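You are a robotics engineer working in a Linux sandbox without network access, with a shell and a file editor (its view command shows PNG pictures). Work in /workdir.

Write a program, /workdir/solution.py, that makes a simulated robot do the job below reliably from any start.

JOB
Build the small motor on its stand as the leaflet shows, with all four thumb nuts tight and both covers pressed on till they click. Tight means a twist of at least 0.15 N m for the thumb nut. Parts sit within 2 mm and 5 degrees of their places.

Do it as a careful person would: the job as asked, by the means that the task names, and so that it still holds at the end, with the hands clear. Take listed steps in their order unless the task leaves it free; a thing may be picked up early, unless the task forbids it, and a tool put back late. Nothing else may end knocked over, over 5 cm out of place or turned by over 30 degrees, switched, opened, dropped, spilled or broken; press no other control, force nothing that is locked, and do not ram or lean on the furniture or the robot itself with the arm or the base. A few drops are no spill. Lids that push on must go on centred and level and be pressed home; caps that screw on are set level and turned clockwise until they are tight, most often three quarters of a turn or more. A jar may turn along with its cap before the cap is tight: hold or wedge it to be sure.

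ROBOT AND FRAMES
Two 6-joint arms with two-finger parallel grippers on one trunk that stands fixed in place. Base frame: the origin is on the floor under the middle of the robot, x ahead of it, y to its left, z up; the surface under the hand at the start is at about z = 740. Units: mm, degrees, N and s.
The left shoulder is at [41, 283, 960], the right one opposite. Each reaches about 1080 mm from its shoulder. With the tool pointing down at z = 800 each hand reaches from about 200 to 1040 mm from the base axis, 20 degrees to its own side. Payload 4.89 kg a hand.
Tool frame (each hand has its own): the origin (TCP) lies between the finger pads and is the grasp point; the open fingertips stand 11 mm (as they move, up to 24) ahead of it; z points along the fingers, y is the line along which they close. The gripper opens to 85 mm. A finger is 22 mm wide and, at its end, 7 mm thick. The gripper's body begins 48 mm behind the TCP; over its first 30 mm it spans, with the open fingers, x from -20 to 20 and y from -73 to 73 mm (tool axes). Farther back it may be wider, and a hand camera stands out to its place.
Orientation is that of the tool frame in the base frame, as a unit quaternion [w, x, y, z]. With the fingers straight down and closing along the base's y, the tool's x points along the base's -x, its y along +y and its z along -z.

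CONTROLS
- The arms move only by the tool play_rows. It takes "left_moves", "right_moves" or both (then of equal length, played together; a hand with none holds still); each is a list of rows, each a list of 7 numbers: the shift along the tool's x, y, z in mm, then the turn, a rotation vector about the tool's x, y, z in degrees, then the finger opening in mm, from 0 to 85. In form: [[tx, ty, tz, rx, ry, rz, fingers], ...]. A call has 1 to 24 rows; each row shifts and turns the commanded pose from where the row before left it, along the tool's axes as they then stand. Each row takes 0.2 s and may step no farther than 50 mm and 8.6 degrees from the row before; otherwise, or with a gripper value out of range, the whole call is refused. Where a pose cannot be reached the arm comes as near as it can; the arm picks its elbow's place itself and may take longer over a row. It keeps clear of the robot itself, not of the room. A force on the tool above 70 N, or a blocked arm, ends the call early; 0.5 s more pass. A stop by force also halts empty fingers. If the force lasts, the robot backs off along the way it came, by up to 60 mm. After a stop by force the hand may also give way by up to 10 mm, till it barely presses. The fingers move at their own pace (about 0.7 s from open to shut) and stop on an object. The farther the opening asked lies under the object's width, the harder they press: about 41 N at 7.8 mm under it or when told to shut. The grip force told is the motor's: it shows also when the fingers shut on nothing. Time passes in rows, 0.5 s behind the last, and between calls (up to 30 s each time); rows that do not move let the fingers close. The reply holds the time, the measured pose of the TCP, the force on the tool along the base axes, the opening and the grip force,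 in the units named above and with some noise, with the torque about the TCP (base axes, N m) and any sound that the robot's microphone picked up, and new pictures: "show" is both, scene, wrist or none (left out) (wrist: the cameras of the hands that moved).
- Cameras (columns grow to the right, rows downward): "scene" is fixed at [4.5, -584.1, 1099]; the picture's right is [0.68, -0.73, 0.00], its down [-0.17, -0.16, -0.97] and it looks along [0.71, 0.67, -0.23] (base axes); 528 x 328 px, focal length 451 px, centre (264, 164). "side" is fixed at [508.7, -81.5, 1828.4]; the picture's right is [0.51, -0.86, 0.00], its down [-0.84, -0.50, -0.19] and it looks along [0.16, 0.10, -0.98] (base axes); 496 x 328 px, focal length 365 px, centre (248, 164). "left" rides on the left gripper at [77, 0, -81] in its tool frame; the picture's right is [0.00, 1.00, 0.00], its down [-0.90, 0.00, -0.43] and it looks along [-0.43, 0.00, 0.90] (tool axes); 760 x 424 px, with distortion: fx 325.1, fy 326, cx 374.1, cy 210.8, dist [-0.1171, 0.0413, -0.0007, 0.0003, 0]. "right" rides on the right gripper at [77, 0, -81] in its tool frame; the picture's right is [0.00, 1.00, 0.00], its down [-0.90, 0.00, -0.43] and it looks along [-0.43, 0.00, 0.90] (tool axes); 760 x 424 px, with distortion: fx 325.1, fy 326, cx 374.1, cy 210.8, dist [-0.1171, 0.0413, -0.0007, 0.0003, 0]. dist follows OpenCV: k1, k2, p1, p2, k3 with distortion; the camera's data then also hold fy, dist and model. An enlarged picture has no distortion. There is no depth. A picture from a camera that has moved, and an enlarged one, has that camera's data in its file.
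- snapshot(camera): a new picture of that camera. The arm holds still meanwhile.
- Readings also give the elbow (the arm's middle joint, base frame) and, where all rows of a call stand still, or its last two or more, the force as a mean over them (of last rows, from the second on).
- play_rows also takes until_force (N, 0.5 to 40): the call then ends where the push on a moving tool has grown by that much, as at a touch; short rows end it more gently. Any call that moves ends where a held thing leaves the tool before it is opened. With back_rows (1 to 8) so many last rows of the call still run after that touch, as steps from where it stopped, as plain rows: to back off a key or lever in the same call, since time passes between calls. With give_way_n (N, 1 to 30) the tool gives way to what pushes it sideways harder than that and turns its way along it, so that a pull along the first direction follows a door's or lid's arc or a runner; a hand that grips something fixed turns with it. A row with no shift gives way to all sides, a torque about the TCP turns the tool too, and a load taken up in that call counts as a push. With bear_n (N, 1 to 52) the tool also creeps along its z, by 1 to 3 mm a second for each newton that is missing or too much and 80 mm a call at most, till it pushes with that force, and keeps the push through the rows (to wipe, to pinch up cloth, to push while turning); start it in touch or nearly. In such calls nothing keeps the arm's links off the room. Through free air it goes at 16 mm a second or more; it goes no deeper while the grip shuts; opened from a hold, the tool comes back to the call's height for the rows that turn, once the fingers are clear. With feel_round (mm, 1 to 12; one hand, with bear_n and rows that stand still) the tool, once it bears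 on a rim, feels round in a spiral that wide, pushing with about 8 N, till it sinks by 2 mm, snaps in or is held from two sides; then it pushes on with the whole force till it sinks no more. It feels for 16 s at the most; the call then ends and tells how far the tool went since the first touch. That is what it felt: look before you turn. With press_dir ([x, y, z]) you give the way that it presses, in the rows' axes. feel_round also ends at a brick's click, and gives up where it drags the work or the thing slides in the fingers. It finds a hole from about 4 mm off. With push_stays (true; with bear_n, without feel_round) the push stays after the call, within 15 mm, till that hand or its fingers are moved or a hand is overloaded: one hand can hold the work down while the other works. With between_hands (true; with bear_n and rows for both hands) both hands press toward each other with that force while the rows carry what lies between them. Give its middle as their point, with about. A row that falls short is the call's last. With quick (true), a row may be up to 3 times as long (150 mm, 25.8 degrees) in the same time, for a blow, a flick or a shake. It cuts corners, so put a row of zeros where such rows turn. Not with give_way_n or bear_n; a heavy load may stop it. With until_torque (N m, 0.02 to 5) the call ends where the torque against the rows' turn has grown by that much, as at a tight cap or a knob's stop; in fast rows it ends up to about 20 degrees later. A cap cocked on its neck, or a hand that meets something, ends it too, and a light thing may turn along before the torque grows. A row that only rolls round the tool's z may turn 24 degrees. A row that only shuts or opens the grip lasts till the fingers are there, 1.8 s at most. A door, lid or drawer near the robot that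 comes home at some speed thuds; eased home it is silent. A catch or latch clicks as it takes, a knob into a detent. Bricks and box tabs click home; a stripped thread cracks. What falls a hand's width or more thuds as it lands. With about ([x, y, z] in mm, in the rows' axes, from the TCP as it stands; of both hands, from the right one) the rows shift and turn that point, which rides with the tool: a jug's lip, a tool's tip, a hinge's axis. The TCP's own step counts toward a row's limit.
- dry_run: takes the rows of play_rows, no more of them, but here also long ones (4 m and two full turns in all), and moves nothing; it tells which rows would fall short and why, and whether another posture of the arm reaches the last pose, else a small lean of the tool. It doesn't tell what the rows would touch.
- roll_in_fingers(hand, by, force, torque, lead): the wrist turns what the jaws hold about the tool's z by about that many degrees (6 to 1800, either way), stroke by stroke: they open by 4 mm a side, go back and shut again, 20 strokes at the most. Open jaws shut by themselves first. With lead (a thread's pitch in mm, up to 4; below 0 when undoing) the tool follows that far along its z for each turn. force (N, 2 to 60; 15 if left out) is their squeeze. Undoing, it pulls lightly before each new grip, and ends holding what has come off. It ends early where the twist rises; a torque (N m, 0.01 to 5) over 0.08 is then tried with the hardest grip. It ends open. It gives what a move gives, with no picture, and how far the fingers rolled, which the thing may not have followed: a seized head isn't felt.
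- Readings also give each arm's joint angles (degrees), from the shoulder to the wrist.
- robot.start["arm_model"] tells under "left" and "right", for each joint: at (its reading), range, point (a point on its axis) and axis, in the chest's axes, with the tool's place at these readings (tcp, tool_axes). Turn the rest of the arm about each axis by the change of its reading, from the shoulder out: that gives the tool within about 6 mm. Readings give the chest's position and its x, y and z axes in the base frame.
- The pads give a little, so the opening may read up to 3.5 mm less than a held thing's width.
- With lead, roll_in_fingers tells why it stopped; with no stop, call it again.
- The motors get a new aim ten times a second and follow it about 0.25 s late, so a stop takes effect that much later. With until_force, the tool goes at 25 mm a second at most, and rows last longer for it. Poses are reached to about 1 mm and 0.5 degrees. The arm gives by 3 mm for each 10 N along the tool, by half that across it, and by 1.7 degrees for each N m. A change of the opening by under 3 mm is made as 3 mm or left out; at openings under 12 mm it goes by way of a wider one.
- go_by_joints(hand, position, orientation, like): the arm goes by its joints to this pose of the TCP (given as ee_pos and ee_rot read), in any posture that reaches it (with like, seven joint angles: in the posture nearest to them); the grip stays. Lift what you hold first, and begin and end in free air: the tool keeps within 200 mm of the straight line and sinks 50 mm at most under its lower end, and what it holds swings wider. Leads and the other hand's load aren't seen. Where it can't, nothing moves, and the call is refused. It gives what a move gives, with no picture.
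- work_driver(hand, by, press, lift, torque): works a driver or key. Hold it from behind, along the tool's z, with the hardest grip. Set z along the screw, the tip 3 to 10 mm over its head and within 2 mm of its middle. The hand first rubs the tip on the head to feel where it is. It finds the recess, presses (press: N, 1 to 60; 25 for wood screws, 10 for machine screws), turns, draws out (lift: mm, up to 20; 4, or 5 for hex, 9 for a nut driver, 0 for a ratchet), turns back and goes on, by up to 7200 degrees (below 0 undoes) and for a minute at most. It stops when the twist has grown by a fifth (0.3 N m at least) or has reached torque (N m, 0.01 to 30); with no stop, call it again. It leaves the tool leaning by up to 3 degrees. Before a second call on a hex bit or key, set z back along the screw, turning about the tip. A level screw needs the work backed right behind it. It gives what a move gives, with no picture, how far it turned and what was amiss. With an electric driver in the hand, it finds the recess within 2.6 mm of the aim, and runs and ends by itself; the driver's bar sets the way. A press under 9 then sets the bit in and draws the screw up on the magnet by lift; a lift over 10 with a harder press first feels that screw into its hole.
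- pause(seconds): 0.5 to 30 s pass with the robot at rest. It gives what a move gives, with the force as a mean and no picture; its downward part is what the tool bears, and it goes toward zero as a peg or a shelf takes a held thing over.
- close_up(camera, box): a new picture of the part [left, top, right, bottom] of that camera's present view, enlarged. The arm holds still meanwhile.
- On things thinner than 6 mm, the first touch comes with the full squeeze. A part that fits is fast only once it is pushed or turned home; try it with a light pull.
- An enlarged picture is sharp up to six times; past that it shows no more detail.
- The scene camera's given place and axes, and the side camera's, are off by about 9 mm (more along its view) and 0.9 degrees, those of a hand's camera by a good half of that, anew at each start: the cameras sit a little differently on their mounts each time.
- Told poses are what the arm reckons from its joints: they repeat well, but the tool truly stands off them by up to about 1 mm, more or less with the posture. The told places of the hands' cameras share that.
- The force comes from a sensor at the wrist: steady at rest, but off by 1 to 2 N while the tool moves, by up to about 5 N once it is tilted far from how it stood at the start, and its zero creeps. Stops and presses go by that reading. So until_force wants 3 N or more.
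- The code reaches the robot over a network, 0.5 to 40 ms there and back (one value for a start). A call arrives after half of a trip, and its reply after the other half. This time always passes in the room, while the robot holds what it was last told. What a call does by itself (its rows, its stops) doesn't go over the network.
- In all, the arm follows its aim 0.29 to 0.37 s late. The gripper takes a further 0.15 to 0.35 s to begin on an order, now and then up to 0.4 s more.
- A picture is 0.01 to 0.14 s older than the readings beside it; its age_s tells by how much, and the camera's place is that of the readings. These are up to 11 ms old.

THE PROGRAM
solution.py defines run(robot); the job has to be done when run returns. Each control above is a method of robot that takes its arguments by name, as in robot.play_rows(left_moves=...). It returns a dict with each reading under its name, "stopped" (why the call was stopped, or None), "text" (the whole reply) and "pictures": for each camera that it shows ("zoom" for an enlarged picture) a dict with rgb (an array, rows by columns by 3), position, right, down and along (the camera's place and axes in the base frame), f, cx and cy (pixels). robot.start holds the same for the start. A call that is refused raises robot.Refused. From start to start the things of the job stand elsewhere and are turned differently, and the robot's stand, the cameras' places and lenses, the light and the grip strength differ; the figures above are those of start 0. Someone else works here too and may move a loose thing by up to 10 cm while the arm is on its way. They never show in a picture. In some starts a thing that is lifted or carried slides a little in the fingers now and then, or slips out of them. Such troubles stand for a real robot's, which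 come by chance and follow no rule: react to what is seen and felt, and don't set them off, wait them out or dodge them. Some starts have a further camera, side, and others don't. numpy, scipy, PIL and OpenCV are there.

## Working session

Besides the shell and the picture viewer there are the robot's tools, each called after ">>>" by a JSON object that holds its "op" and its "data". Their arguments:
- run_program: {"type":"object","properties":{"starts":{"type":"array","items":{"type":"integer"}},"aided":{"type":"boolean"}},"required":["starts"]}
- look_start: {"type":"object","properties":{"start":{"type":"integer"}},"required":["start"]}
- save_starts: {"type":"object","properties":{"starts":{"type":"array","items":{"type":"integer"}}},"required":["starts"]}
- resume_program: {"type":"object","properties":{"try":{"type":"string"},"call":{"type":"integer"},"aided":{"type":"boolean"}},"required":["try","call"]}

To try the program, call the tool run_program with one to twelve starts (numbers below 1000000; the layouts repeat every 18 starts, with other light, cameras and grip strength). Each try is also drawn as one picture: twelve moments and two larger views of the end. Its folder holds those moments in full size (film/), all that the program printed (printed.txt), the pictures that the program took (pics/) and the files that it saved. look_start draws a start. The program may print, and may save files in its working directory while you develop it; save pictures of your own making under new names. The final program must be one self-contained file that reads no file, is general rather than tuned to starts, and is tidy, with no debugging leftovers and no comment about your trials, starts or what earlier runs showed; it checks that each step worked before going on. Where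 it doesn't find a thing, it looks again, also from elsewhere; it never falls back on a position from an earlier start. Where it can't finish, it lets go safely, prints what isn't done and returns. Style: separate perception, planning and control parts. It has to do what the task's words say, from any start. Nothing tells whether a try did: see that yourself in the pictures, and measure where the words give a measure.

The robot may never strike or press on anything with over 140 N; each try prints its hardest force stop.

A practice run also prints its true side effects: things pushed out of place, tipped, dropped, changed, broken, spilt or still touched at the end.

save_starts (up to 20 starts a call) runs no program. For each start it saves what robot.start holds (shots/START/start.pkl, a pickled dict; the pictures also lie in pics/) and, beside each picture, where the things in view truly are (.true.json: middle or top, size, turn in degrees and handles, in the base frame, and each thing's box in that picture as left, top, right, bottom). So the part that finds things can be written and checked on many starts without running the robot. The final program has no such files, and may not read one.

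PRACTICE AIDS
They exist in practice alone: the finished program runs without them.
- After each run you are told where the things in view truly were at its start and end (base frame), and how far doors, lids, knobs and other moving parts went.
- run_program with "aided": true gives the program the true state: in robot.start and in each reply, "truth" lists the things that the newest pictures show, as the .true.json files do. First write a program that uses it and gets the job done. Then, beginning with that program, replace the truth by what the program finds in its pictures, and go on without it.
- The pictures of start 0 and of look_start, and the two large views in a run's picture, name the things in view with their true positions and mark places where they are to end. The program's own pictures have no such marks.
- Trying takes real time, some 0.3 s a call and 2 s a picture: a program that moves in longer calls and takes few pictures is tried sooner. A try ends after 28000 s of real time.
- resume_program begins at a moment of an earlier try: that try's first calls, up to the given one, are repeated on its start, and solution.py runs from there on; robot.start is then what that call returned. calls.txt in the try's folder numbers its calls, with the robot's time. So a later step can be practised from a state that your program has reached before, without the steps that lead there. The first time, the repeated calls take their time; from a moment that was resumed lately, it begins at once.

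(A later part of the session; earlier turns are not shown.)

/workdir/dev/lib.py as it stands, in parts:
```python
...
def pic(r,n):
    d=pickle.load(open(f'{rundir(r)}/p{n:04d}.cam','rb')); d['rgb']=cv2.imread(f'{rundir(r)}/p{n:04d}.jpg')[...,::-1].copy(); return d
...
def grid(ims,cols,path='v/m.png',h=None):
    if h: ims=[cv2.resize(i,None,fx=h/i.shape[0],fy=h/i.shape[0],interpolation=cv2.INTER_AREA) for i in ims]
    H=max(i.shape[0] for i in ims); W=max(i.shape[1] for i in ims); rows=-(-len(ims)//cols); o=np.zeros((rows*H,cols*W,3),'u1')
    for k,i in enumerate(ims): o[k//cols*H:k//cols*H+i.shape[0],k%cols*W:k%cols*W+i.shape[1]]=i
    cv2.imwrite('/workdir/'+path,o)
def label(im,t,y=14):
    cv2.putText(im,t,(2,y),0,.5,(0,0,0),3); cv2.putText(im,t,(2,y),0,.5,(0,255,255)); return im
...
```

```bash
cd /workdir; cat dev/src/45_rescue.py dev/src/36_fallen.py
```

```text
# =================================================================================================
# Planning: parts that have fallen or are hard to get at, and the choice of the next move
# =================================================================================================

BEARINGS = [(0, 25, -25, 45), (120, 95, 70, 45), (-120, -95, -70, -45)]  # one view of a fallen part from each group


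def plan_view(side, point, radius, bearings, obstacles):
    """A pose of the open hand from which its camera sees a thing slantwise, along one of these bearings."""
    hand = Shape([], hand_solids(85.0)[:9])
    for bearing, distance, aside in itertools.product(bearings, (200.0, 150.0, 90.0), (0, 75, -75, 45, -45)):
        eye = point - turn(z=bearing) @ (distance, 0, 0)
        R = hand_down(bearing + aside)
        tool = Pose((*(eye - R @ CAMERA_MOUNT.p)[:2], max(HOVER_Z, point[2] + 130)), R)
        if abs(bearing + aside) < 125 and reaches(side, tool, 10) and clearance(side, tool, 85, obstacles) > 12:
            ray = tool.apply(CAMERA_MOUNT.p) - point
            sight = point + UP * 4 + unit(ray) * np.arange(radius, np.linalg.norm(ray) - 30, 4.0)[:, None]
            if all(shape.distance(pose.local(sight)).min() > 3 for shape, pose in obstacles + [(hand, tool)]):
                return tool
    return None


def pinches(kind, pose, cramped):
    """(the hand's yaw, the width, a point between the pads) for each way to take a part as it lies."""
    axis = pose.R[:, 2]
    if pose.tilt < 40:
        widths, height = (kind.widths[0], kind.widths[-1], np.inf), kind.height - kind.depth / 2.5
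    else:
        widths, height = np.where([1, 1, kind is not WHEEL], kind.size, np.inf), WAISTS.get(kind, kind.height / 2)
        height = kind.height - height if kind is NUT and pose.tilt > 140 else height
    if kind.period:
        lines = zip(pose.R.T, widths)
    elif abs(axis[2]) > 0.93:
        lines = [(turn(z=yaw)[:, 1], widths[0]) for yaw in range(0, 180, 20)]
    else:
        lines = [(unit(np.cross(axis, UP)), widths[0]), (axis, widths[2])]
    for (across, width), flip in itertools.product(lines, (1, -1)):
        if abs(across[2]) < 0.4 and width < 83:
            yaw, by_ends = np.degrees(np.arctan2(-flip * across[0], flip * across[1])), abs(across @ axis) > 0.7
            point = pose.apply(kind.middle if by_ends else UP * height)
            yield yaw, float(width), point
            if cramped and (by_ends or kind in BOXES):
                yield yaw, float(width), vec(*point[:2], kind.highest(pose) - 4)


# Where a pad may bear: how far toward its lower side, and how far behind its tip.
PAD_SPOTS = [(0, 10), (0, 6), (4, 6), (4, 3.5), (6, 3), (6, 1.5), (0, 2.5), (7, 5), (-7, 5), (-7, 2)]
RESCUE_LEANS = (-56, -48, -40, -30, -20, -10, 0, 10, 20, 30, 42)
RESCUE_WAYS = ((True, False), (False, False), (False, True))  # whether the part is swung up; whether any hold will do


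def leaning_grips(side, kind, pose, pinch, lean):
    """The grips on a part with the hand leant so far that keep the pads off the ground, the deepest first."""
    (yaw, width, point), R = pinch, hand_down(pinch[0], lean)
    for aside, depth in PAD_SPOTS if reaches(side, Pose(point, R), -10) else ():
        tool = Pose(point - R @ vec(-aside if lean < 0 else aside, 0, fingertip(width) - depth), R)
        if (lowest_of_hand(tool, width) > kind.lowest(pose) + 1.6
                and kind.shape.distance(pose.local(tool.apply(hand_points(round(width + 4))))).min() > 1):
            yield Grip(side, lean, tool.inverse() @ pose, width, 2 * depth, kind), abs(aside) / 4 - depth / 3


def laid(grip, R, spot):
    """The pose in which a held part, turned by R, is let go over a spot: as low as it and the fingers can go."""
    pose = grip.kind.around(spot, R)
    return pose.raised(spot[2] - min(grip.kind.lowest(pose), lowest_of_hand(grip.tool(pose), grip.width) - 1.5))


def swings(kind, pose, yaw):
    """(cost, angle): how far the hand may swing a part toward upright; one that is nearly so falls on its foot."""
    forward, across = (turn(z=yaw).T @ pose.R[:, 2])[:2]
    angle = np.degrees(np.arctan2(forward, pose.R[2, 2]))
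    if abs(across) > 0.4 or pose.tilt < 1:
        return []
    if abs(angle) > 145:
        return [(0.0, angle - 90 * np.sign(angle)), (0.0, angle - 270 * np.sign(angle))]
    left = 0.0 if kind in (ROTOR, STATOR, SHIELD) else 0.45 * np.degrees(np.arctan2(min(kind.size[:2]), kind.height))
    return [(0.0, angle)] + ([(left / 8, angle - np.sign(angle) * left)] if 0 < left < abs(angle) else [])


def rescue_grips(part, obstacles, swung=True, cramped=False, room=1.0, whim=lambda: 0.0):
    """(cost, grip, the part's pose, its axes at the end) for the grips that can take a part, and swing it up."""
    kind, options = part.kind, []
    poses = [part.pose] + [upended(kind, part.pose)] * bool(kind in EITHER_WAY_UP and part.pose.tilt > 60)
    for pose, side, lean in itertools.product(poses, SIDES, RESCUE_LEANS[2:] if cramped else RESCUE_LEANS):
        for pinch in pinches(kind, pose, cramped):
            angles = [(cost, angle) for cost, angle in (swings(kind, pose, pinch[0]) if swung else [(0.0, 0.0)])
                      if -57 < lean + angle < 44]
            grips = itertools.islice(leaning_grips(side, kind, pose, pinch, lean), None if cramped else 1)
            for (grip, poor), (cost, angle) in itertools.product(grips if angles else (), angles):
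                R = hand_down(0, lean + angle) @ grip.held.R
                drop = kind.lowest(laid(grip, R, np.zeros(3)))
                cost += poor + drop + (lean ** 2 + (lean + angle) ** 2) / 900 + whim()
                options += [(cost, grip, pose, R), (cost + 3, replace(grip, play=7.0), pose, R)]
    for cost, grip, pose, R in sorted(options, key=lambda option: option[0]):
        stance = stance_cost(grip, pose, obstacles, grip.opening, least=room)
        if stance is not None:
            yield cost + stance / 3, grip, pose, R


def plan_laying(grip, R, start, stand, obstacles, suits=lambda goal: True):
    """Where and how turned to lay down a held part that comes from the start; None if there is no room."""
    kind = grip.kind
    radius = kind.radius if R[2, 2] > 0.8 else np.hypot(kind.radius, kind.height / 2)
    for spot in free_spots(radius, (start.p + (stand.p[0] - 60, start.p[1], 0)) / 2, stand, obstacles, 12):
        goals = [laid(grip, turn(z=yaw) @ R, spot) for yaw in ANY_YAW[1::2]]
        costs = [stance_cost(grip, goal, obstacles, min(grip.width + 8, 85), least=4.0) for goal in goals]
        for _, k in sorted((cost, k) for k, cost in enumerate(costs) if cost is not None):
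            if passable(grip.side, grip.aloft(start), grip.aloft(goals[k]), grip.width, obstacles) and suits(goals[k]):
                return goals[k]
    return None


def plan_rescue(part, stand, obstacles, wary=False, whim=lambda: 0.0):
    """A move that stands a part upright at a free place, or else lays it so that the next move can.

    If wary, any grip with room round the fingers goes before a tight one.
    """
    def suits(goal):
        return goal.tilt < 40 or any(rescue_grips(Part(part.kind, goal), obstacles))

    for room, (swung, cramped) in itertools.product((3.5, 1.0) if wary else (1.0,), RESCUE_WAYS):
        options = itertools.islice(rescue_grips(part, obstacles, swung, cramped, room, whim), 12)
        for cost, grip, source, R in sorted(options, key=lambda option: option[0])[:4]:
            goal = plan_laying(grip, R, source, stand, obstacles, suits)
            if goal:
                return Plan(part, grip, source, goal, cost)
    return None


def plan_move(seat, bench, whim):
    """The next move toward filling a seat, or None; whim varies the choice of grips.

    Fallen parts are stood up first. A part that is hard to reach is brought nearer, and room is made round one
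    that no hand can take.
    """
    def snags(part):
        return bench.letdowns_near(part.middle, 15)

    def rescue(parts):
        return first_of(plan_rescue(part, bench.stand, bench.obstacles(part), snags(part) > 0, whim) for part in parts)

    def fitting(parts):
        plans = [plan_fitting(part, seat, bench.stand, bench.obstacles(part)) for part in parts]
        best = min(filter(None, plans), key=lambda plan: plan.cost, default=None)
        limit = np.inf if best is None or best.grip.lean > 22 else best.cost
        relays = (plan_relay(part, seat, bench.stand, bench.obstacles(part)) for part in parts if limit > 45)
        return first_of(relay for relay in relays if relay and relay.cost < limit) or best

    wanted = bench.likeliest(seat.kind)
    standing = [part for part in wanted if part.stands]
    gaps = {other: min(np.linalg.norm(other.middle - part.middle) for part in wanted) - other.kind.radius
            for other in bench.loose if other not in wanted}
    neighbours = sorted((other for other, gap in gaps.items() if gap < 80), key=gaps.get)
    return (rescue([part for part in bench.loose if not part.stands])
            or fitting([part for part in standing if snags(part) < 2]) or rescue(standing + neighbours))


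# =================================================================================================
# Perception: parts that have fallen
# =================================================================================================

def landing(view, pixel, things, height):
    """The point on a pixel's ray that is so high above the bench, or above what stands on it."""
    points = view.pose.p + unit(view.rays(pixel)) * np.arange(60.0, 1200.0)[:, None]
    room = np.min([shape.distance(pose.local(points - UP * height)) for shape, pose in things], axis=0)
    return points[np.argmax((room < 0) | (points[:, 2] < TABLE_Z + height))]


def odd_pixels(view, things):
    """Marks what is neither the bench nor one of the known things."""
    colours, light = colour_map(view), colour_offsets(view)[2]
    solids = sorted(((solid, pose) for shape, pose in things for solid in shape.solids),
                    key=lambda thing: thing[1].apply(thing[0].hull())[:, 2].max())
    covered = np.zeros(colours.shape, np.uint8)
    for number, (solid, pose) in enumerate(solids, 2):
        paint(covered, view, pose.apply(solid.hull()), 1, int(2 * view.scale(pose.p)) + 1)
        if any(solid is other for other in PLAIN):
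            top = frame(solid.half_x - 3, solid.half_y - 3, solid.high, solid.at, solid.corner, 8)[:, :3]
            paint(covered, view, pose.apply(top), number, 1)
    odd = (covered == 0) & (colours != MAT) & (bench_top(colours) > 0)
    for number in np.unique(covered[covered > 1]):
        face = covered == number
        odd |= face & (np.isin(colours, (GOLD, RED, GREEN, BLUE)) | (abs(light - np.median(light[face])) > 0.8))
    return odd & (colours != UNKNOWN)


def strays(view, things, kind):
    """The middles of the odd blobs in a picture that may be a part of this kind, the likeliest first."""
    scale = view.focal[0] / (view.pose.p[2] - TABLE_Z)
    odd, colours = odd_pixels(view, things).astype(np.uint8), colour_map(view)
    for operation, size in ((cv2.MORPH_OPEN, 2.0), (cv2.MORPH_CLOSE, 3.0), (cv2.MORPH_OPEN, 4.0)):
        odd = cv2.morphologyEx(odd, operation, cv2.getStructuringElement(cv2.MORPH_ELLIPSE, (int(size * scale) + 1,) * 2))
    _, labels, stats, centres = cv2.connectedComponentsWithStats(odd)
    found = []
    for number, centre in enumerate(centres[1:], 1):
        size = np.sqrt(stats[number, cv2.CC_STAT_AREA]) / view.scale(view.on_level(centre, TABLE_Z)) / kind.bulk
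        share = np.isin(colours[labels == number], kind.patches[0][1]).mean()
        if 0.4 < size < 1.9 and (share > 0.04 or kind is WHEEL):
            found.append((abs(np.log(size)) - share, landing(view, centre, things, 0.35 * kind.bulk)))
    return [middle for _, middle in sorted(found, key=lambda f: f[0])]


def lies(kind):
    """The ways in which a part may come to rest, as turns from upright; upside down looks much like upright."""
    if kind.period:
        return [turn(), turn(x=90), turn(y=90)]
    return [turn(y=tilt) for tilt in ((0, 124, 180) if kind is WHEEL else (0, 90))]


def sweep(view, shape, pose, shifts, step):
    """How well a shape's edges match the picture with its pose shifted by each of the shifts."""
    across = np.linalg.svd((pose.p - view.pose.p)[None])[2][1:]
    cells, back = np.unique(np.round(shifts @ across.T / step), axis=0, return_inverse=True)
    points, normals = edges_in_view(view, shape, pose)
    if len(points) < 12:
        return np.zeros(len(shifts))
    poses = [pose.shifted(step * cell @ across) for cell in cells]
    return edge_scores(view, points, normals, poses, 0.55 * step)[back.ravel()]


def rough_poses(views, kind, middle, step):
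    """For each lie, the poses round a point whose edges match all views best."""
    reach = 9 + kind.bulk / 4
    grid = np.mgrid[-reach:reach:0.7 * step, -reach:reach:0.7 * step, -13:13:0.7 * step].reshape(3, -1).T
    shifts, swing = grid[np.linalg.norm(grid, axis=1) < reach], 110 * step / np.hypot(kind.radius, kind.height / 2)
    for lie in lies(kind):
        span, found = kind.period or 360.0 * (abs(lie[2, 2]) < 0.9), []
        for yaw in np.linspace(0, span, int(span / swing) + 1, endpoint=False):
            pose = kind.around(middle, turn(z=yaw) @ lie)
            scores = sum(sweep(view, kind.shape, pose, shifts, step) for view in views)
            scores[kind.lowest(pose) + shifts[:, 2] < TABLE_Z - 2 - step / 2] = 0
            found.append((scores.max(), pose.shifted(shifts[scores.argmax()])))
        scores = np.array([score for score, _ in found])
        peaks = np.flatnonzero((scores >= np.roll(scores, 1)) & (scores >= np.roll(scores, -1)))
        yield from (found[k][1] for k in peaks[np.argsort(-scores[peaks])[:2]] if scores[k] > 0)


def fit_freely(views, kind, guess, step):
    """Refines a part's place and lie."""
    middle = Pose(guess.apply(kind.middle))
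    fit = fit_edges(lambda x: [(v, v.pose, kind.shape, middle.nudged(x) @ middle.inverse() @ guess) for v in views],
                    (3, 3, 3, 8, 8, 8), np.geomspace(1.5 * step, 0.6, 6))
    fit.pose = middle.nudged(fit.values) @ middle.inverse() @ guess
    return fit


def look_alikes(kind, pose):
    """The poses in which the part takes up about the same room as in this one."""
    turns = Rotation.create_group("O").as_matrix() if kind.period else [turn(), turn(x=180)]
    return [kind.around(pose.apply(kind.middle), pose.R @ R) for R in turns
            if np.abs(np.abs(R) @ kind.size - kind.size).max() < 3 and (R[:, 0].sum() > 0 or not kind.period)]


def marks_match(views, kind, pose):
    """How well the part's marks show where this pose puts them, up to 1; 0.4 if none would show."""
    matches = []
    for view, (points, normal, dark) in itertools.product(views, MARKS.get(kind, [])):
        points = pose.apply(points)
        facing = unit(view.pose.p - points.mean(0)) @ pose.R @ normal
        if facing > 0.2 and unhidden(view, points[::9], view.screens, 0.0).mean() > 0.8:
            tones = read_pixels(view.tones(0.45 * view.scale(pose.p)), view.project(points))
            matches.append(max((tones[~dark].mean(0) - tones[dark].mean(0)) * dark.std() / (tones.std(0) + 0.05)))
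    return np.mean(matches) if matches else 0.4


def fit_fallen(views, kind, middle, guesses=()):
    """How a part lies near a point, from views of it from several sides; None if there is nothing to fit."""
    step = np.clip(kind.bulk / 10, 1.3, 3.0)
    fits = [fit_freely(views, kind, pose, step) for pose in [*guesses, *rough_poses(views, kind, middle, step)]]
    for fit in sorted(fits, key=lambda f: -f.support)[:2]:
        fits += [fit_freely(views, kind, pose, step / 2) for pose in look_alikes(kind, fit.pose)]
    return max(fits, key=lambda f: f.support + 0.7 * marks_match(views, kind, f.pose), default=None)


def shows_its_colour(views, kind, pose):
    found = np.concatenate([colour_map(view)[silhouette(view, kind, pose)] for view in views])
    return np.isin(found, kind.patches[0][1]).sum() > 0.12 * len(found)


def upended(kind, pose):
    return kind.around(pose.apply(kind.middle), pose.R @ turn(x=180))


def at_rest(kind, pose, stand, up):
    """A fitted pose made exact, where the part plainly lies on the bench or on the stand's base plate.

    A part whose ends look alike is taken to have its top toward up.
    """
    if kind in (*EITHER_WAY_UP, NUT) and pose.R[:, 2] @ up < 0:
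        pose = upended(kind, pose)
    middle = pose.apply(kind.middle)
    on_plate = BASE_PLATE.distance(stand.local(middle) * (1, 1, 0) + UP * BASE_PLATE.high) <= 0.1
    level = stand.p[2] + BASE_PLATE.high if on_plate else TABLE_Z
    for guess in (kind.around(middle, squared(pose.R, 2, kind.period)), pose):
        if angle_between(guess.R, pose.R) < 8 and abs(kind.lowest(guess) - level) < 3:
            return guess.raised(level - kind.lowest(guess))
    return pose
```

```bash
cd /workdir; sed -n 1,200p dev/lib.py | head -90; cat dev/pm.py; ls runs/026_start4 | grep "^p03[4-7]" | tr '\n' ' '; awk -F'[][]' '$2>=335 && $2<=366' runs/026_start13/log.txt | cut -c1-230
```

```text
import glob,pickle,sys,os,json
sys.path.insert(0,'/workdir/dev')
from mont import mont
for f in sorted(glob.glob('/workdir/dev/src/*.py')): exec(compile(open(f).read(),f,'exec'))
np.set_printoptions(precision=2,suppress=True,linewidth=170)
def note(*a): pass
def checkpoint(*a): pass
def rundir(r): return sorted(glob.glob(f'/workdir/runs/{r}*'))[0]
def pic(r,n):
    d=pickle.load(open(f'{rundir(r)}/p{n:04d}.cam','rb')); d['rgb']=cv2.imread(f'{rundir(r)}/p{n:04d}.jpg')[...,::-1].copy(); return d
def loadpic(path):
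    d=json.load(open(path[:-4]+'.json')); d={k:(np.array(v) if isinstance(v,list) else v) for k,v in d.items()}
    d['rgb']=cv2.imread(path)[...,::-1].copy(); return d
def draw(view,items,crop=None,zoom=1,gain=1):
    im=np.clip(view.rgb[...,::-1]*float(gain),0,255).astype('u1')
    im=cv2.resize(im,None,fx=zoom,fy=zoom,interpolation=cv2.INTER_CUBIC); allp=[]
    for shape,pose in items:
        P,N=edges_in_view(view,shape,pose); px=(view.project(pose.apply(P))+.5)*zoom-.5; allp.append(px)
        for u in px: cv2.circle(im,(int(u[0]*16),int(u[1]*16)),12,(255,0,255),-1,cv2.LINE_AA,4)
    if crop and len(np.vstack(allp)):
        a=np.vstack(allp); lo=np.maximum(a.min(0)-crop,0).astype(int); hi=(a.max(0)+crop).astype(int); im=im[lo[1]:hi[1],lo[0]:hi[0]]
    return im
def heat(views,poses,fn,A,B,blur=0.12,occl=None):
    """score of edges fn(a,b) over a grid; returns array"""
    H=np.zeros((len(B),len(A)))
    for v,pose in zip(views,poses):
        sg=max(blur*v.scale(pose.p),1.0); im=v.tones(sg)
        for j,b in enumerate(B):
            S=np.stack([fn(a,b) for a in A])
            px=v.project(pose.apply(S[...,:3])); t=unit(v.project(pose.apply(S[...,:3]+.1*S[...,3:]))-px); n=t[...,::-1]*(1,-1)
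            g=np.linalg.norm(read_pixels(im,px+n*sg*.7)-read_pixels(im,px-n*sg*.7),axis=-1)*v.shows(px)
            H[j]+=(g/(g+.4)).sum(1)/np.maximum(v.shows(px).sum(1),1)
    return H/len(views)
def peaks(H,A,B,n=12):
    m=(H==ndimage.maximum_filter(H,5)); j,i=np.nonzero(m); o=np.argsort(-H[j,i])[:n]
    return ' '.join(f'({A[i[k]]:.2f},{B[j[k]]:.2f}):{H[j[k],i[k]]:.2f}' for k in o)
_a=np.radians(np.arange(0,360,4.))
def circ(r,z): return np.column_stack([r*np.cos(_a),r*np.sin(_a),z+0*_a,-np.sin(_a),np.cos(_a),0*_a])
def sq(h,z,c=10,hy=None):
    t=np.linspace(-1,1,24); o=[]; hy=hy or h
    for s in(-1,1):
        o.append(np.column_stack([t*(h-c),0*t+s*hy,0*t+z,0*t+1,0*t,0*t])); o.append(np.column_stack([0*t+s*h,t*(hy-c),0*t+z,0*t,0*t+1,0*t]))
    return np.vstack(o)
PAL=np.array([(60,110,60),(0,0,0),(200,200,200),(0,200,255),(0,0,255),(255,60,0),(0,255,0),(120,60,120)],'u1')
def hand_screen(v,w): return (Shape([],hand_solids(w)[:8]),v.told@CAMERA_MOUNT.inverse())
import re
def mounts(r):
    o={}
    for l in open(f'{rundir(r)}/log.txt'):
        m=re.search(r'joint (\w+) <\[(.*?)\] r\[(.*?)\]> \S+ <\[(.*?)\] r\[(.*?)\]>',l)
        if m:
            v=[np.array(g.split(),float) for g in m.groups()[1:]]; o[m[1]]=(Pose(v[0],turn(*v[1])),Pose(v[2],turn(*v[3])))
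    return o
def vw(r,n,mount,w=85):
    v=View(pic(r,n),mount); v.tool=v.told@CAMERA_MOUNT.inverse(); v.screens=[(Shape([],hand_solids(w)[:8]),v.tool)]; return v
import io,zlib
class _U(pickle.Unpickler):
    def persistent_load(self,k): return None if k[0] in('robot','refused') else np.zeros(k[1],'u1') if k[0]=='img' else {**{('k',k.name):k for k in KINDS+[POST]},**{('s',i):s for i,s in enumerate(SEATS)}}[k]
    def find_class(self,m,n): return globals()[n] if n in globals() and not m.startswith('numpy') else super().find_class(m,n)
def ck(r,n=None):
    fs=sorted(glob.glob(f'{rundir(r)}/ck_*.pkl')); f=[f for f in fs if n is None or int(f[-8:-4])<=n][-1]
    return _U(io.BytesIO(zlib.decompress(open(f,'rb').read()))).load()[1]
def calls(r):
    o={}
    for l in open(f'{rundir(r)}/replies.txt'):
        m=re.match(r'\[(\d+)\] (\w+) (.*)',l)
        if m: o[int(m[1])]=(m[2],m[3])
    return o
def bview(r,n,b,w=85):
    side=re.search(r'camera=(\w+)',calls(r)[n][1])[1]; return vw(r,n,b.arms[side].mount,w)
def grid(ims,cols,path='v/m.png',h=None):
    if h: ims=[cv2.resize(i,None,fx=h/i.shape[0],fy=h/i.shape[0],interpolation=cv2.INTER_AREA) for i in ims]
    H=max(i.shape[0] for i in ims); W=max(i.shape[1] for i in ims); rows=-(-len(ims)//cols); o=np.zeros((rows*H,cols*W,3),'u1')
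    for k,i in enumerate(ims): o[k//cols*H:k//cols*H+i.shape[0],k%cols*W:k%cols*W+i.shape[1]]=i
    cv2.imwrite('/workdir/'+path,o)
def label(im,t,y=14):
    cv2.putText(im,t,(2,y),0,.5,(0,0,0),3); cv2.putText(im,t,(2,y),0,.5,(0,255,255)); return im
Pose.__repr__=lambda s:f'<{s.p} r{turn_vector(s.R)}>'
_rd=rundir
def rundir(r): return f'/workdir/runs/{r}' if os.path.isdir(f'/workdir/runs/{r}') else _rd(r)
"""pm.py RUN calls... [-c cols] [-s scale] : montage of the program's pictures by call number (turned upright)"""
import argparse,glob
from mont import mont
a=argparse.ArgumentParser(); a.add_argument('run'); a.add_argument('ids',nargs='+'); a.add_argument('-c',type=int,default=3); a.add_argument('-s',type=float,default=.6); a.add_argument('-o',default='m')
a=a.parse_args(); d=sorted(glob.glob(f'/workdir/runs/{a.run}*'))[0]; fs=[]
for i in a.ids:
    lo,hi=(map(int,i.split('-')) if '-' in i else (int(i),int(i)))
    for k in range(lo,hi+1): fs+=glob.glob(f'{d}/p{k:04d}.jpg')
mont(fs,f'/workdir/v/{a.o}.png',min(a.c,len(fs)),True,a.s)
p0341.cam p0341.jpg p0344.cam p0344.jpg p0346.cam p0346.jpg p0348.cam p0348.jpg p0350.cam p0350.jpg p0353.cam p0353.jpg p0355.cam p0355.jpg p0358.cam p0358.jpg p0364.cam p0364.jpg p0366.cam p0366.jpg p0368.cam p0368.jpg p0371.cam p0371.jpg p0373.cam p0373.jpg p0376.cam p0376.jpg [335]  seated [0.15 0.14 0.23] 0.00 0.96 292
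[335] CHECKPOINT done fit the bearing real 1415.17 cpu 87.35
[335] CHECKPOINT move rear end shield real 1415.18 cpu 87.36
[335] plan rear end shield FITS right lean 0.00 width 41.00 depth 10.00 tilt 0.00 0.00 <[813.77 -79.41 775.51] r[ 0.    0.   -4.42]> <[751.16  99.1  880.51] r[ 0.    0.   -0.08]> 9.47
[338]  on bench <[813.42 -79.63 740.75] r[ 0.    0.   -4.49]> 0.75 583
[341]  on bench <[813.6  -79.79 740.75] r[ 0.    0.   -4.47]> 0.64 467
[343]  shut 41.20 [-0.3  0.4  0.9] [ 0.08  0.42 -0.21]
[344]  gripped [-0.3   0.07 -0.05  0.    0.    0.01] 0.68 365
[345] DROP rear end shield 8 [761.71  62.11 935.6 ]
[346] TROUBLE rear end shield dropped by the test at [761.61  62.21 935.6 ] 
[346] CHECKPOINT trouble real 1483.00 cpu 90.62
[349] looked [761.61  62.21] missing (rear end shield) clues ((rear end shield [ 864. -130.  762.]))
[356]  inspected rear end shield [ 864.02 -130.42  761.62] 3 views (<[ 868.88 -130.56  749.25] r[  0.03  -0.   122.04]> 0.03 0.58 1798 True)
[356]   -> (<[ 870.32 -130.66  748.49] r[  0.03  -0.   122.04]> 0.03 False)
[356] CHECKPOINT move rear end shield real 1535.18 cpu 103.43
[356] plan rear end shield LAYS right lean 0 width 41.00 depth 12 tilt 0.03 0.03 <[ 870.32 -130.67  784.  ] r[ 0.    0.   32.04]> <[ 810.6  -280.99  775.53] r[-0.  0. -0.]> -0.85
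[358]  on bench <[ 868.58 -130.37  749.25] r[  0.03  -0.   122.07]> 0.53 582
[361]  on bench <[ 868.68 -130.66  749.25] r[  0.03  -0.   122.1 ]> 0.39 469
[363]  shut 0.00 [0.2 0.7 0.5] [-0.34  0.17 -0.03]
[364] TROUBLE rear end shield the fingers missed it at [ 868.36 -130.5   784.72] 
[364] CHECKPOINT trouble real 1601.92 cpu 106.27
```

```bash
cd /workdir; cat dev/src/20_models.py
```

```text
# =================================================================================================
# Models of the parts, the fixtures and the hand. A part's origin is the middle of its foot.
# =================================================================================================

MAT, BLACK, GREY, GOLD, RED, BLUE, GREEN, UNKNOWN = range(8)


def annulus(inner, outer, z):
    """Points spread over a level ring or disc."""
    return np.vstack([ring(r, z)[::3, :3] for r in np.linspace(inner, outer, 3)])


def panel(half_x, half_y, z, at=(0, 0)):
    """Points spread over a level rectangle."""
    return np.array([(at[0] + x, at[1] + y, z) for x in np.linspace(-half_x, half_x, 7)
                     for y in np.linspace(-half_y, half_y, 7)])


def wall(radius, low, high):
    """Points spread over the side of a cylinder."""
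    return np.vstack([ring(radius, z)[::3, :3] for z in np.linspace(low, high, 3)])


def surround(half_x, half_y=None):
    """Points on the bench round a part."""
    return (ring(half_x, 0)[::2] if half_y is None else frame(half_x, half_y, 0, spacing=5))[:, :3]


def mark(face, half_u, half_v, is_dark):
    """Points over a patterned face, the way it looks, and which of the points are dark."""
    u, v = np.mgrid[-half_u:half_u + 0.1:0.6, -half_v:half_v + 0.1:0.6].reshape(2, -1)
    return face.apply(np.column_stack([u, v, 0 * u])), face.R[:, 2], is_dark(u, v)


def side_marks(half_y, half_u, half_v, is_dark):
    """The same pattern in the middle of both long faces of a box 26 mm high."""
    faces = [upright((0, 0, 13), yaw) @ Pose((0, -half_y, 0), turn(x=90)) for yaw in (0, 180)]
    return [mark(face, half_u, half_v, is_dark) for face in faces]


def box_shape(half_x, half_y, height, more=(), under=()):
    posts = [line((x, y, 1), (x, y, height - 1)) for x in (-half_x + 0.15, half_x - 0.15)
             for y in (-half_y + 0.15, half_y - 0.15)]
    rims = [frame(half_x - 0.1, half_y - 0.1, z, corner=0.8, spacing=0.8) for z in (0.2, height - 0.2)]
    return Shape(rims + posts + list(more), [Block(half_x, half_y, 0, height)], under)


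@dataclass(eq=False)
class Kind:
    """A kind of part: how it looks and how it is held."""
    name: str
    count: int
    shape: Shape
    height: float
    radius: float  # of the circle that holds its footprint
    patches: list  # (points, colours, least share of the points that show one of the colours)
    widths: tuple  # between the pads, for a grip along its x and along its y; one value if round
    depth: float  # how far below its top the fingertips go where there is room
    period: float = 0.0  # the turn after which its outline repeats; 0 if round

    @property
    def bulk(self):
        """About how wide it looks, whichever way it lies."""
        return 1.15 * (self.radius ** 2 * self.height * (2.0 if self.period else np.pi)) ** (1 / 3)

    @property
    def middle(self):
        return UP * self.height / 2

    def corners(self):
        return np.vstack([solid.hull() for solid in self.shape.solids])

    @property
    def size(self):
        return np.ptp(self.corners, axis=0)

    def around(self, middle, R):
        """The pose, turned by R, that has the part's middle at this point."""
        return Pose(middle - R @ self.middle, R)

    def lowest(self, pose):
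        return pose.apply(self.corners)[:, 2].min()

    def highest(self, pose):
        return pose.apply(self.corners)[:, 2].max()


RODS = [(35.0, 35.0), (35.0, -35.0), (-35.0, -35.0), (-35.0, 35.0)]
SCREWS = [(x, y) for x in (-6, 0, 6) for y in (-4, 4)]

BLOCK = Kind("terminal block", 1, box_shape(10, 9, 24, [ring(2, 24.6, at)[::2] for at in SCREWS]), 24.8, 13.5,
             [(frame(8.7, 7.7, 24)[:, :3], (GREEN,), 0.45),
              (np.array([(*at, 24.6) for at in SCREWS]), (GREY, MAT), 0.3), (surround(15, 14), (MAT,), 0.5)],
             (20.0, 18.0), 17.0, 180.0)
CAPACITOR = Kind("capacitor", 1, box_shape(13, 9, 26), 26.0, 16.0,
                 [(panel(11, 7, 26), (GOLD,), 0.9), (frame(13.2, 9.2, 22, spacing=3)[:, :3], (GOLD,), 0.0),
                  (surround(18, 14), (MAT,), 0.5)], (26.0, 18.0), 17.0, 180.0)
LID = Kind("terminal box lid", 1, box_shape(29.6, 14.3, 26, under=[frame(27.7, 12.3, 0, spacing=1.5)]), 26.0, 33.0,
           [(panel(27, 12, 26), (GREY,), 0.9), (surround(35, 20), (MAT,), 0.6)], (59.2, 28.6), 16.0, 180.0)
BEARING = Kind("bearing", 2,
               Shape([ring(13.25, 9.6), ring(8.5, 9.6), ring(6.75, 10), ring(15.3, 10), ring(16, 9.2),
                      ring(16, 0.7)], [Tube(16, 0, 9.6, 6.1)], [ring(r, 0) for r in (6.75, 8.5, 13.25)]), 10.0, 16.0,
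               [(annulus(10, 12, 10), (RED,), 0.6), (annulus(1, 4, 10), (BLACK, MAT, GREY), 0.6),
                (surround(22), (MAT,), 0.5)], (32.0,), 8.0)
STATOR = Kind("stator", 1,
              Shape([ring(37, 62.7), ring(39.7, 63), ring(20.4, 46)],
                    [Tube(41, 0, 60, 37.2), Tube(39.8, 0, 62.8, 37.2), Tube(37, 0, 46, 20.5), Tube(33, 46, 57, 24)]),
              64.0, 42.0,
              [(ring(38, 62.8)[:, :3], (BLUE,), 0.4), (annulus(26, 30, 58), (RED, GOLD, GREY, BLACK), 0.7),
               (surround(50), (MAT,), 0.5)], (82.5,), 24.0)
ROTOR = Kind("rotor", 1,
             Shape([ring(3.9, 132), ring(5, 130.8), ring(5.9, 114.4), ring(8.5, 94.2), ring(16.5, 82.1),
                    ring(20, 76), ring(19.9, 45)],
                   [Tube(5, 114, 131, outline=True), Tube(6, 94, 114, outline=True),
                    Tube(8.6, 82, 94, outline=True), Tube(16.5, 41, 82), Tube(20, 45, 76, outline=True),
                    Tube(6, 0, 40, outline=True)], [ring(6, 1), ring(8.5, 39.5), ring(16.5, 40.5)]), 132.0, 20.0,
             [(annulus(10.5, 15.5, 82.3), (GREY,), 0.7), (wall(20.3, 50, 72), (BLACK, GREY, MAT), 0.0),
              (ring(24, 77)[::2, :3], (MAT,), 0.5), (annulus(1, 3, 132), (GREY, BLACK), 0.5)], (10.0,), 15.0)
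SHIELD = Kind("rear end shield", 1,
              Shape([frame(44, 44, 11, corner=8, spacing=2), frame(44, 44, 3, corner=8, spacing=3),
                     ring(6.8, 21.6), ring(19.9, 23), ring(20.6, 22)] + [ring(2.7, 11, at) for at in RODS],
                    [Block(44, 44, 3, 11, corner=8), Tube(20.6, 11, 22.5, 6.9), Tube(35, 0, 3)]), 23.0, 59.0,
              [(frame(39, 39, 11, corner=14, spacing=4)[:, :3], (GREY,), 0.85), (annulus(10, 18, 23), (GREY,), 0.8),
               (annulus(0.5, 3, 22), (BLACK, MAT), 0.3), (surround(51, 51), (MAT,), 0.6)], (41.0, 41.0), 10.0, 90.0)
SLEEVE = Kind("spacer sleeve", 4,
              Shape([ring(6.1, 12), ring(6.45, 11.5), ring(2.85, 11.2), ring(6.45, 0.4)],
                    [Tube(6.45, 0, 11.7, 2.9, outline=True)], [ring(2.85, 0.8), ring(6.1, 0)]), 12.0, 6.5,
              [(annulus(1, 4.5, 12), (BLACK,), 0.8), (wall(6.6, 4, 9), (BLACK,), 0.0),
               (surround(11.5), (MAT,), 0.7)], (12.9,), 9.0)
NUT = Kind("thumb nut", 4,
           Shape([ring(2.85, 9.1), ring(3.55, 10), ring(10.2, 10), ring(10.7, 9.3), ring(10.7, 0.5)],
                 [Tube(10.7, 0, 9.6, 2.9, outline=True)], [ring(3.55, 0), ring(10.2, 0)]), 10.0, 11.0,
           [(annulus(5, 9, 10), (GOLD,), 0.8), (surround(15.5), (MAT,), 0.7)], (21.4,), 8.0)
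WHEEL = Kind("encoder wheel", 1,
             Shape([ring(5.05, 13.4), ring(8.4, 14), ring(9, 13.3), ring(16.9, 1.5), ring(9, 1.5)],
                   [Tube(9, 1.5, 13.6, 5.1, outline=True), Tube(17, 0, 1.5, 5.1)], [ring(5.05, 0), ring(16.9, 0)]), 14.0, 17.0,
             [(annulus(6.3, 7.7, 14), (GOLD,), 0.6), (annulus(11, 15.5, 1.5), (GREY, BLACK), 0.6),
              (surround(22), (MAT,), 0.5)], (18.0,), 10.0)
COVER = Kind("encoder cover", 1,
             Shape([ring(21.9, 36.3), ring(23.45, 34.8), ring(23.45, 0.6)], [Tube(23.45, 0.5, 35, outline=True)],
                   [ring(21.1, 0)]), 36.0, 23.5,
             [(annulus(4, 20, 36), (BLACK, GREY), 0.85), (wall(23.7, 6, 30), (BLACK,), 0.0),
              (surround(30), (MAT,), 0.6)],
             (46.9,), 19.0)
KINDS = [STATOR, SHIELD, ROTOR, COVER, LID, CAPACITOR, BEARING, WHEEL, BLOCK, NUT, SLEEVE]
BOXES = (BLOCK, CAPACITOR, LID)
EITHER_WAY_UP = (BEARING, STATOR, SLEEVE)  # a nut looks so too, but its thread only takes with its top up
WAISTS = {SLEEVE: 8.5, NUT: 6.5, BEARING: 6.5, WHEEL: 0.75, ROTOR: 61.0}  # where a lying part is held, if off its middle

# What tells a fallen part's top from its foot: screws, the words of a label, a warning sign, an open mouth.
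WORDS = [(-7.3, 3.1, 1.3), (-2.4, 3.1, 1.5), (4.75, 3.1, 3.45), (-3.2, -3.4, 4.7), (5.4, -3.4, 1.8)]
COVER_RIM = ring(22.3, 0)[:, :3]
MARKS = {
    BLOCK: [mark(Pose(UP * 24.4), 8.4, 6.6, lambda u, v: np.all([np.hypot(u - a, v - b) > 2 for a, b in SCREWS], 0))],
    CAPACITOR: side_marks(9, 9.6, 6.6,
                          lambda u, v: np.any([(abs(u - a) < half) & (abs(v - b) < 2.1) for a, b, half in WORDS], 0)),
    LID: side_marks(14.3, 8.4, 7.2, lambda u, v: (v > -6.8) & (abs(u) < 0.58 * (6.7 - v))),
    COVER: [(np.vstack([0.87 * COVER_RIM, COVER_RIM]), -UP, np.repeat([True, False], len(COVER_RIM)))]}

# The stand's origin is the middle of the front end shield's upper face; the terminal box lies toward -x.
STAND_HEIGHT = 44.4
BOX_X = -72.1
ROD_TOP = 96.0
ROD_SOLIDS = [Tube(2.5, 0, ROD_TOP - 1.5, at=at, outline=True) for at in RODS]
BASE_PLATE, FRONT_PLATE = Block(95, 75, -STAND_HEIGHT, -34.4, (-25, 0)), Block(44, 44, -8, 0, corner=8)
BOLTS = [Tube(6, -34.4, -30.5, at=(x, y)) for x in (-110, 60) for y in (-65, 65)]
STAND = Shape([frame(44, 44, 0, corner=8, spacing=2), ring(7.1, 0), ring(17.05, 7.5), ring(19.9, 7.4),
               ring(35.4, 2.5)] + [ring(1.6, ROD_TOP - 0.2, at) for at in RODS],
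              [BASE_PLATE, Block(51, 51, -STAND_HEIGHT, -3), FRONT_PLATE, Tube(20, 0, 7.4, 16.5),
               Block(15, 30, -8, 0, (BOX_X, 0)), Block(12, 27.4, 0, 8.7, (BOX_X, 0))] + ROD_SOLIDS + BOLTS)
PLAIN = [BASE_PLATE, FRONT_PLATE, SHIELD.shape.solids[0]]  # on their tops a fallen part stands out
ROD_TIP = Shape([ring(1.6, 12.0 - 0.2)], [Tube(1.6, 0, 11.5)])  # in the frame of a nut that is home
PITCH = 0.8
MOTOR_BOUNDS = Block(48, 48, -5, ROD_TOP).hull()
STAND_PATCHES = [(annulus(22, 40, 0), (GREY,), 0.8), (panel(7, 22, 8, (BOX_X, 0)), (BLACK,), 0.6),
                 (np.vstack([panel(1, 8, -3, (47.5 * s, 38 * t)) for s in (-1, 1) for t in (-1, 1)]
                            + [panel(8, 1, -3, (38 * s, 47.5 * t)) for s in (-1, 1) for t in (-1, 1)]),
                  (RED, GOLD), 0.4)]

POST = Kind("rotor rest", 1,
            Shape([ring(6, 43.3), ring(16, 43.3), frame(30, 30, 3)], [Tube(16, 0, 43, 6), Block(30, 30, 0, 3)]),
            43.3, 43.0,
            [(annulus(8.5, 14, 43.3), (GREY,), 0.8), (frame(25, 25, 3, spacing=4)[:, :3], (GREY,), 0.8),
             (annulus(0.5, 3, 43.3), (BLACK, MAT), 0.3), (surround(36, 36), (MAT,), 0.5)], (32.0,), 0.0, 90.0)

# The leaflet is a tent; its origin is the middle of the foot of its front, which leans back along +x.
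LEAFLET_FRONT = Pose(R=turn(y=30.0))
LEAFLET_SHEET = Shape([], [Block(3, 217, -5, 312, (3, 0))])
LEAFLET_FLOOR = Shape([], [Block(150, 217, 0, 8, (160, 0))])
LEAFLET_PATCHES = [
    (LEAFLET_FRONT.apply([(0, y, 4) for y in range(-205, 206, 10)]), (GREY,), 0.6),
    (LEAFLET_FRONT.apply([(0, y, z) for y in (-208, 208) for z in range(10, 120, 8)]), (GREY,), 0.6),
    (LEAFLET_FRONT.apply([(0, y, z) for y in range(-200, 201, 25) for z in (20, 45, 70)]), (GREY,), 0.5),
    (np.array([(-7.0, y, 0) for y in range(-225, 226, 10)]), (MAT,), 0.6),
    (np.array([(x, y, 0.0) for x in (0, 4, 8, 12) for y in (-230, -224, 224, 230)]), (MAT,), 0.0)]

CAMERA_MOUNT = Pose((77.0, 0.0, -81.0), turn(y=-25.5) @ turn(z=90.0))  # in the tool frame, as told


def hand_solids(opening):
    """The gripper's pads, finger links, body and camera, in the tool frame."""
    half, tip, solids = opening / 2, fingertip(opening), []
    for s in (-1, 1):
        solids += [Block(11, 3.75, tip - 37.5, tip, (0, s * (half + 3.75))),
                   Block(8, 4, tip - 38, tip - 7, (0, s * (half + 11))),
                   Block(14, 15, tip - 58, tip - 37, (0, s * (half + 17)))]
    reach = max(half + 32, 62)
    return solids + [Block(20, max(half + 14, 22), -70, tip - 39), Block(14, reach, -100, tip - 52),
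                     Block(20, 43, -100, -66), Tube(39, -150, -92), Block(14, 20, -115, -80, (-40, 0)),
                     Block(17, 16, -108, -73, (79, 0)), Block(18, 12, -118, -92, (50, 0))]


def pad_shape(opening):
    """The bright side faces of the two pads, as the hand's own camera sees them."""
    half, tip, edges = opening / 2, fingertip(opening), []
    for s in (-1, 1):
        edges += [line((11, s * (half + y), tip - 34), (11, s * (half + y), tip - 6), 1.0) for y in (1.55, 6.8)]
        edges += [line((11, s * (half + 2), tip - z), (11, s * (half + 6.4), tip - z), 0.4) for z in (2.25, 36.3)]
    return Shape(edges, [Block(1, 1, -1, 0)])
```

```bash
cd /workdir; export OMP_NUM_THREADS=1 OPENBLAS_NUM_THREADS=1; cat > dev/a1.py <<'EOF'
from lib import *
ims=[]
for r,ns in (('026_start4',(348,350,353)),('026_start13',(351,353,356))):
    for n in ns:
        try: d=pic(r,n)
        except Exception as e: print(n,e); continue
        ims.append(label(d['rgb'][...,::-1].copy(),f'{r} {n}'))
        print(r,n,[t for t in d.get('truth',[]) if 'shield' in t['name']] if d.get('truth') else list(d))
grid(ims,3,h=300)
EOF
cd dev; python a1.py | cut -c1-500
```

```text
026_start4 348 [{'name': 'rear end shield', 'centre': [721.0, -180.0, 751.0], 'size': [88.0, 88.0, 23.0], 'yaw': -34.0, 'tilt': 180, 'foot_top_z': [740.0, 763.0]}]
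026_start4 350 [{'name': 'rear end shield', 'centre': [721.0, -180.0, 751.0], 'size': [88.0, 88.0, 23.0], 'yaw': -34.0, 'tilt': 180, 'foot_top_z': [740.0, 763.0]}]
026_start4 353 [{'name': 'rear end shield', 'centre': [721.0, -180.0, 751.0], 'size': [88.0, 88.0, 23.0], 'yaw': -34.0, 'tilt': 180, 'foot_top_z': [740.0, 763.0]}]
026_start13 351 [{'name': 'rear end shield', 'centre': [869.0, -130.0, 751.0], 'size': [88.0, 88.0, 23.0], 'yaw': -148.0, 'tilt': 180, 'foot_top_z': [740.0, 763.0]}]
026_start13 353 [{'name': 'rear end shield', 'centre': [869.0, -130.0, 751.0], 'size': [88.0, 88.0, 23.0], 'yaw': -148.0, 'tilt': 180, 'foot_top_z': [740.0, 763.0]}]
026_start13 356 [{'name': 'rear end shield', 'centre': [869.0, -130.0, 751.0], 'size': [88.0, 88.0, 23.0], 'yaw': -148.0, 'tilt': 180, 'foot_top_z': [740.0, 763.0]}]
```

View /workdir/v/m.png

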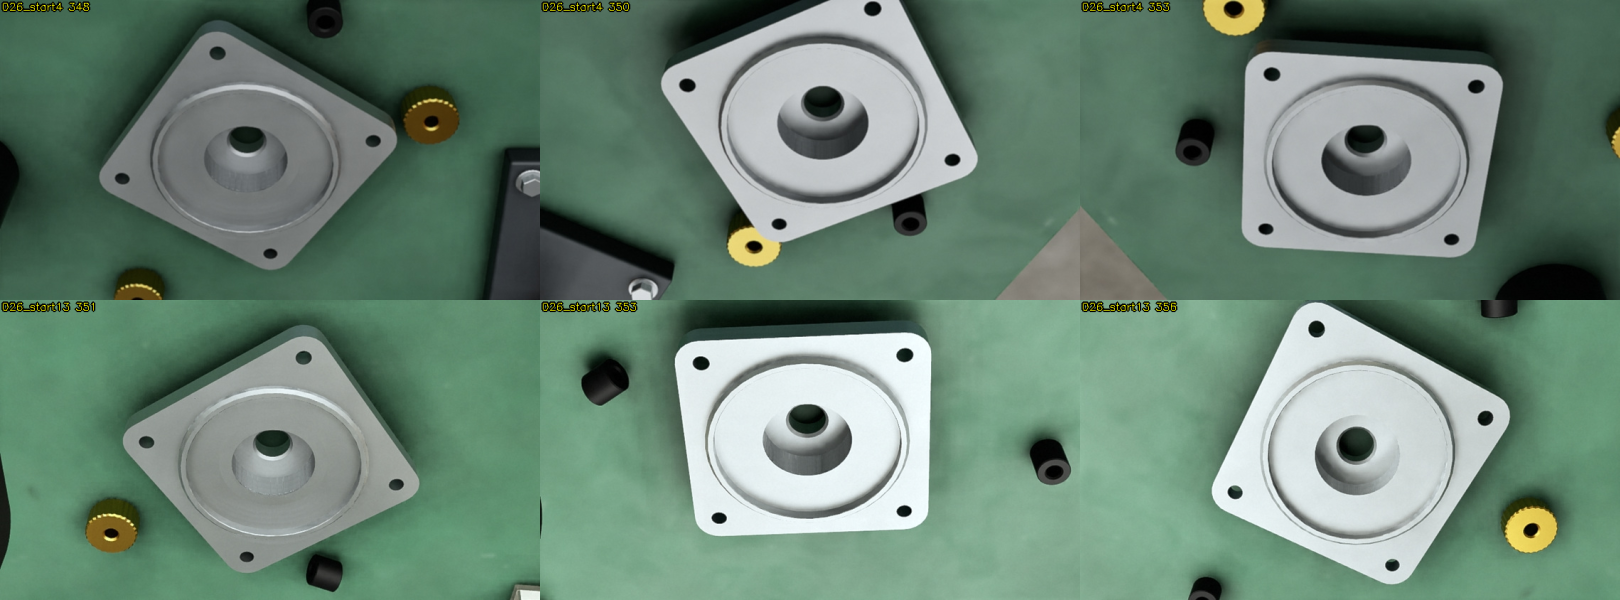

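```bash
cd /workdir; for r in 016 020 021 026; do for d in runs/${r}_start*; do n=$(grep -c " gripped " $d/log.txt); echo "$(basename $d) carries=$n $(grep -E "TROUBLE.*(slipped|slid)" $d/log.txt | sed -E 's/^\[([0-9]+)\] TROUBLE (.*) it (slipped|has slid).*at \[(.*)\].*/\2@\1:\3/' | tr '\n' ';')"; done; done
```

```text
016_start1 carries=0 
016_start10 carries=0 
016_start13 carries=0 
016_start3 carries=0 
016_start5 carries=0 
020_start0 carries=18 [63] TROUBLE capacitor it slipped out of the fingers;[532] TROUBLE encoder cover it slipped out of the fingers;
020_start12 carries=19 [97] TROUBLE terminal box lid it slipped out of the fingers;[472] TROUBLE encoder wheel it slipped out of the fingers;
020_start14 carries=19 [378] TROUBLE thumb nut it slipped out of the fingers;
020_start15 carries=18 
020_start16 carries=18 [125] TROUBLE terminal box lid it slipped out of the fingers;
020_start2 carries=18 [445] TROUBLE thumb nut it slipped out of the fingers;
020_start4 carries=18 
020_start5 carries=19 
020_start6 carries=18 
020_start7 carries=18 
020_start8 carries=20 [423] TROUBLE thumb nut it slipped out of the fingers;[486] TROUBLE thumb nut it slipped out of the fingers;[505] TROUBLE thumb nut it slipped out of the fingers;
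020_start9 carries=19 
021_start0 carries=11 [147] TROUBLE it slipped out of the fingers;
021_start1 carries=11 [82] TROUBLE it slipped out of the fingers;
021_start10 carries=9 
021_start11 carries=12 [88] TROUBLE it slipped out of the fingers;
021_start13 carries=11 
021_start16 carries=12 
021_start17 carries=11 [218] TROUBLE it slipped out of the fingers;
021_start3 carries=11 
021_start5 carries=12 
021_start7 carries=12 
021_start8 carries=11 [208] TROUBLE it slipped out of the fingers;
021_start9 carries=11 [81] TROUBLE it slipped out of the fingers;
026_start12 carries=28 terminal box lid@96:slipped;terminal box lid@146:slipped;stator@256:slipped;stator@276:slipped;stator@302:slipped;thumb nut@954:slipped;
026_start13 carries=10 
026_start14 carries=9 bearing@135:slipped;rotor@301:slipped;
026_start15 carries=18 
026_start16 carries=20 spacer sleeve@292:slipped;
026_start17 carries=26 capacitor@66:slipped;bearing@333:slipped;
026_start2 carries=6 
026_start4 carries=11 
026_start5 carries=21 thumb nut@814:slipped;
026_start6 carries=9 
026_start8 carries=6 rotor@209:slipped;
026_start9 carries=20 thumb nut@779:slipped;
```

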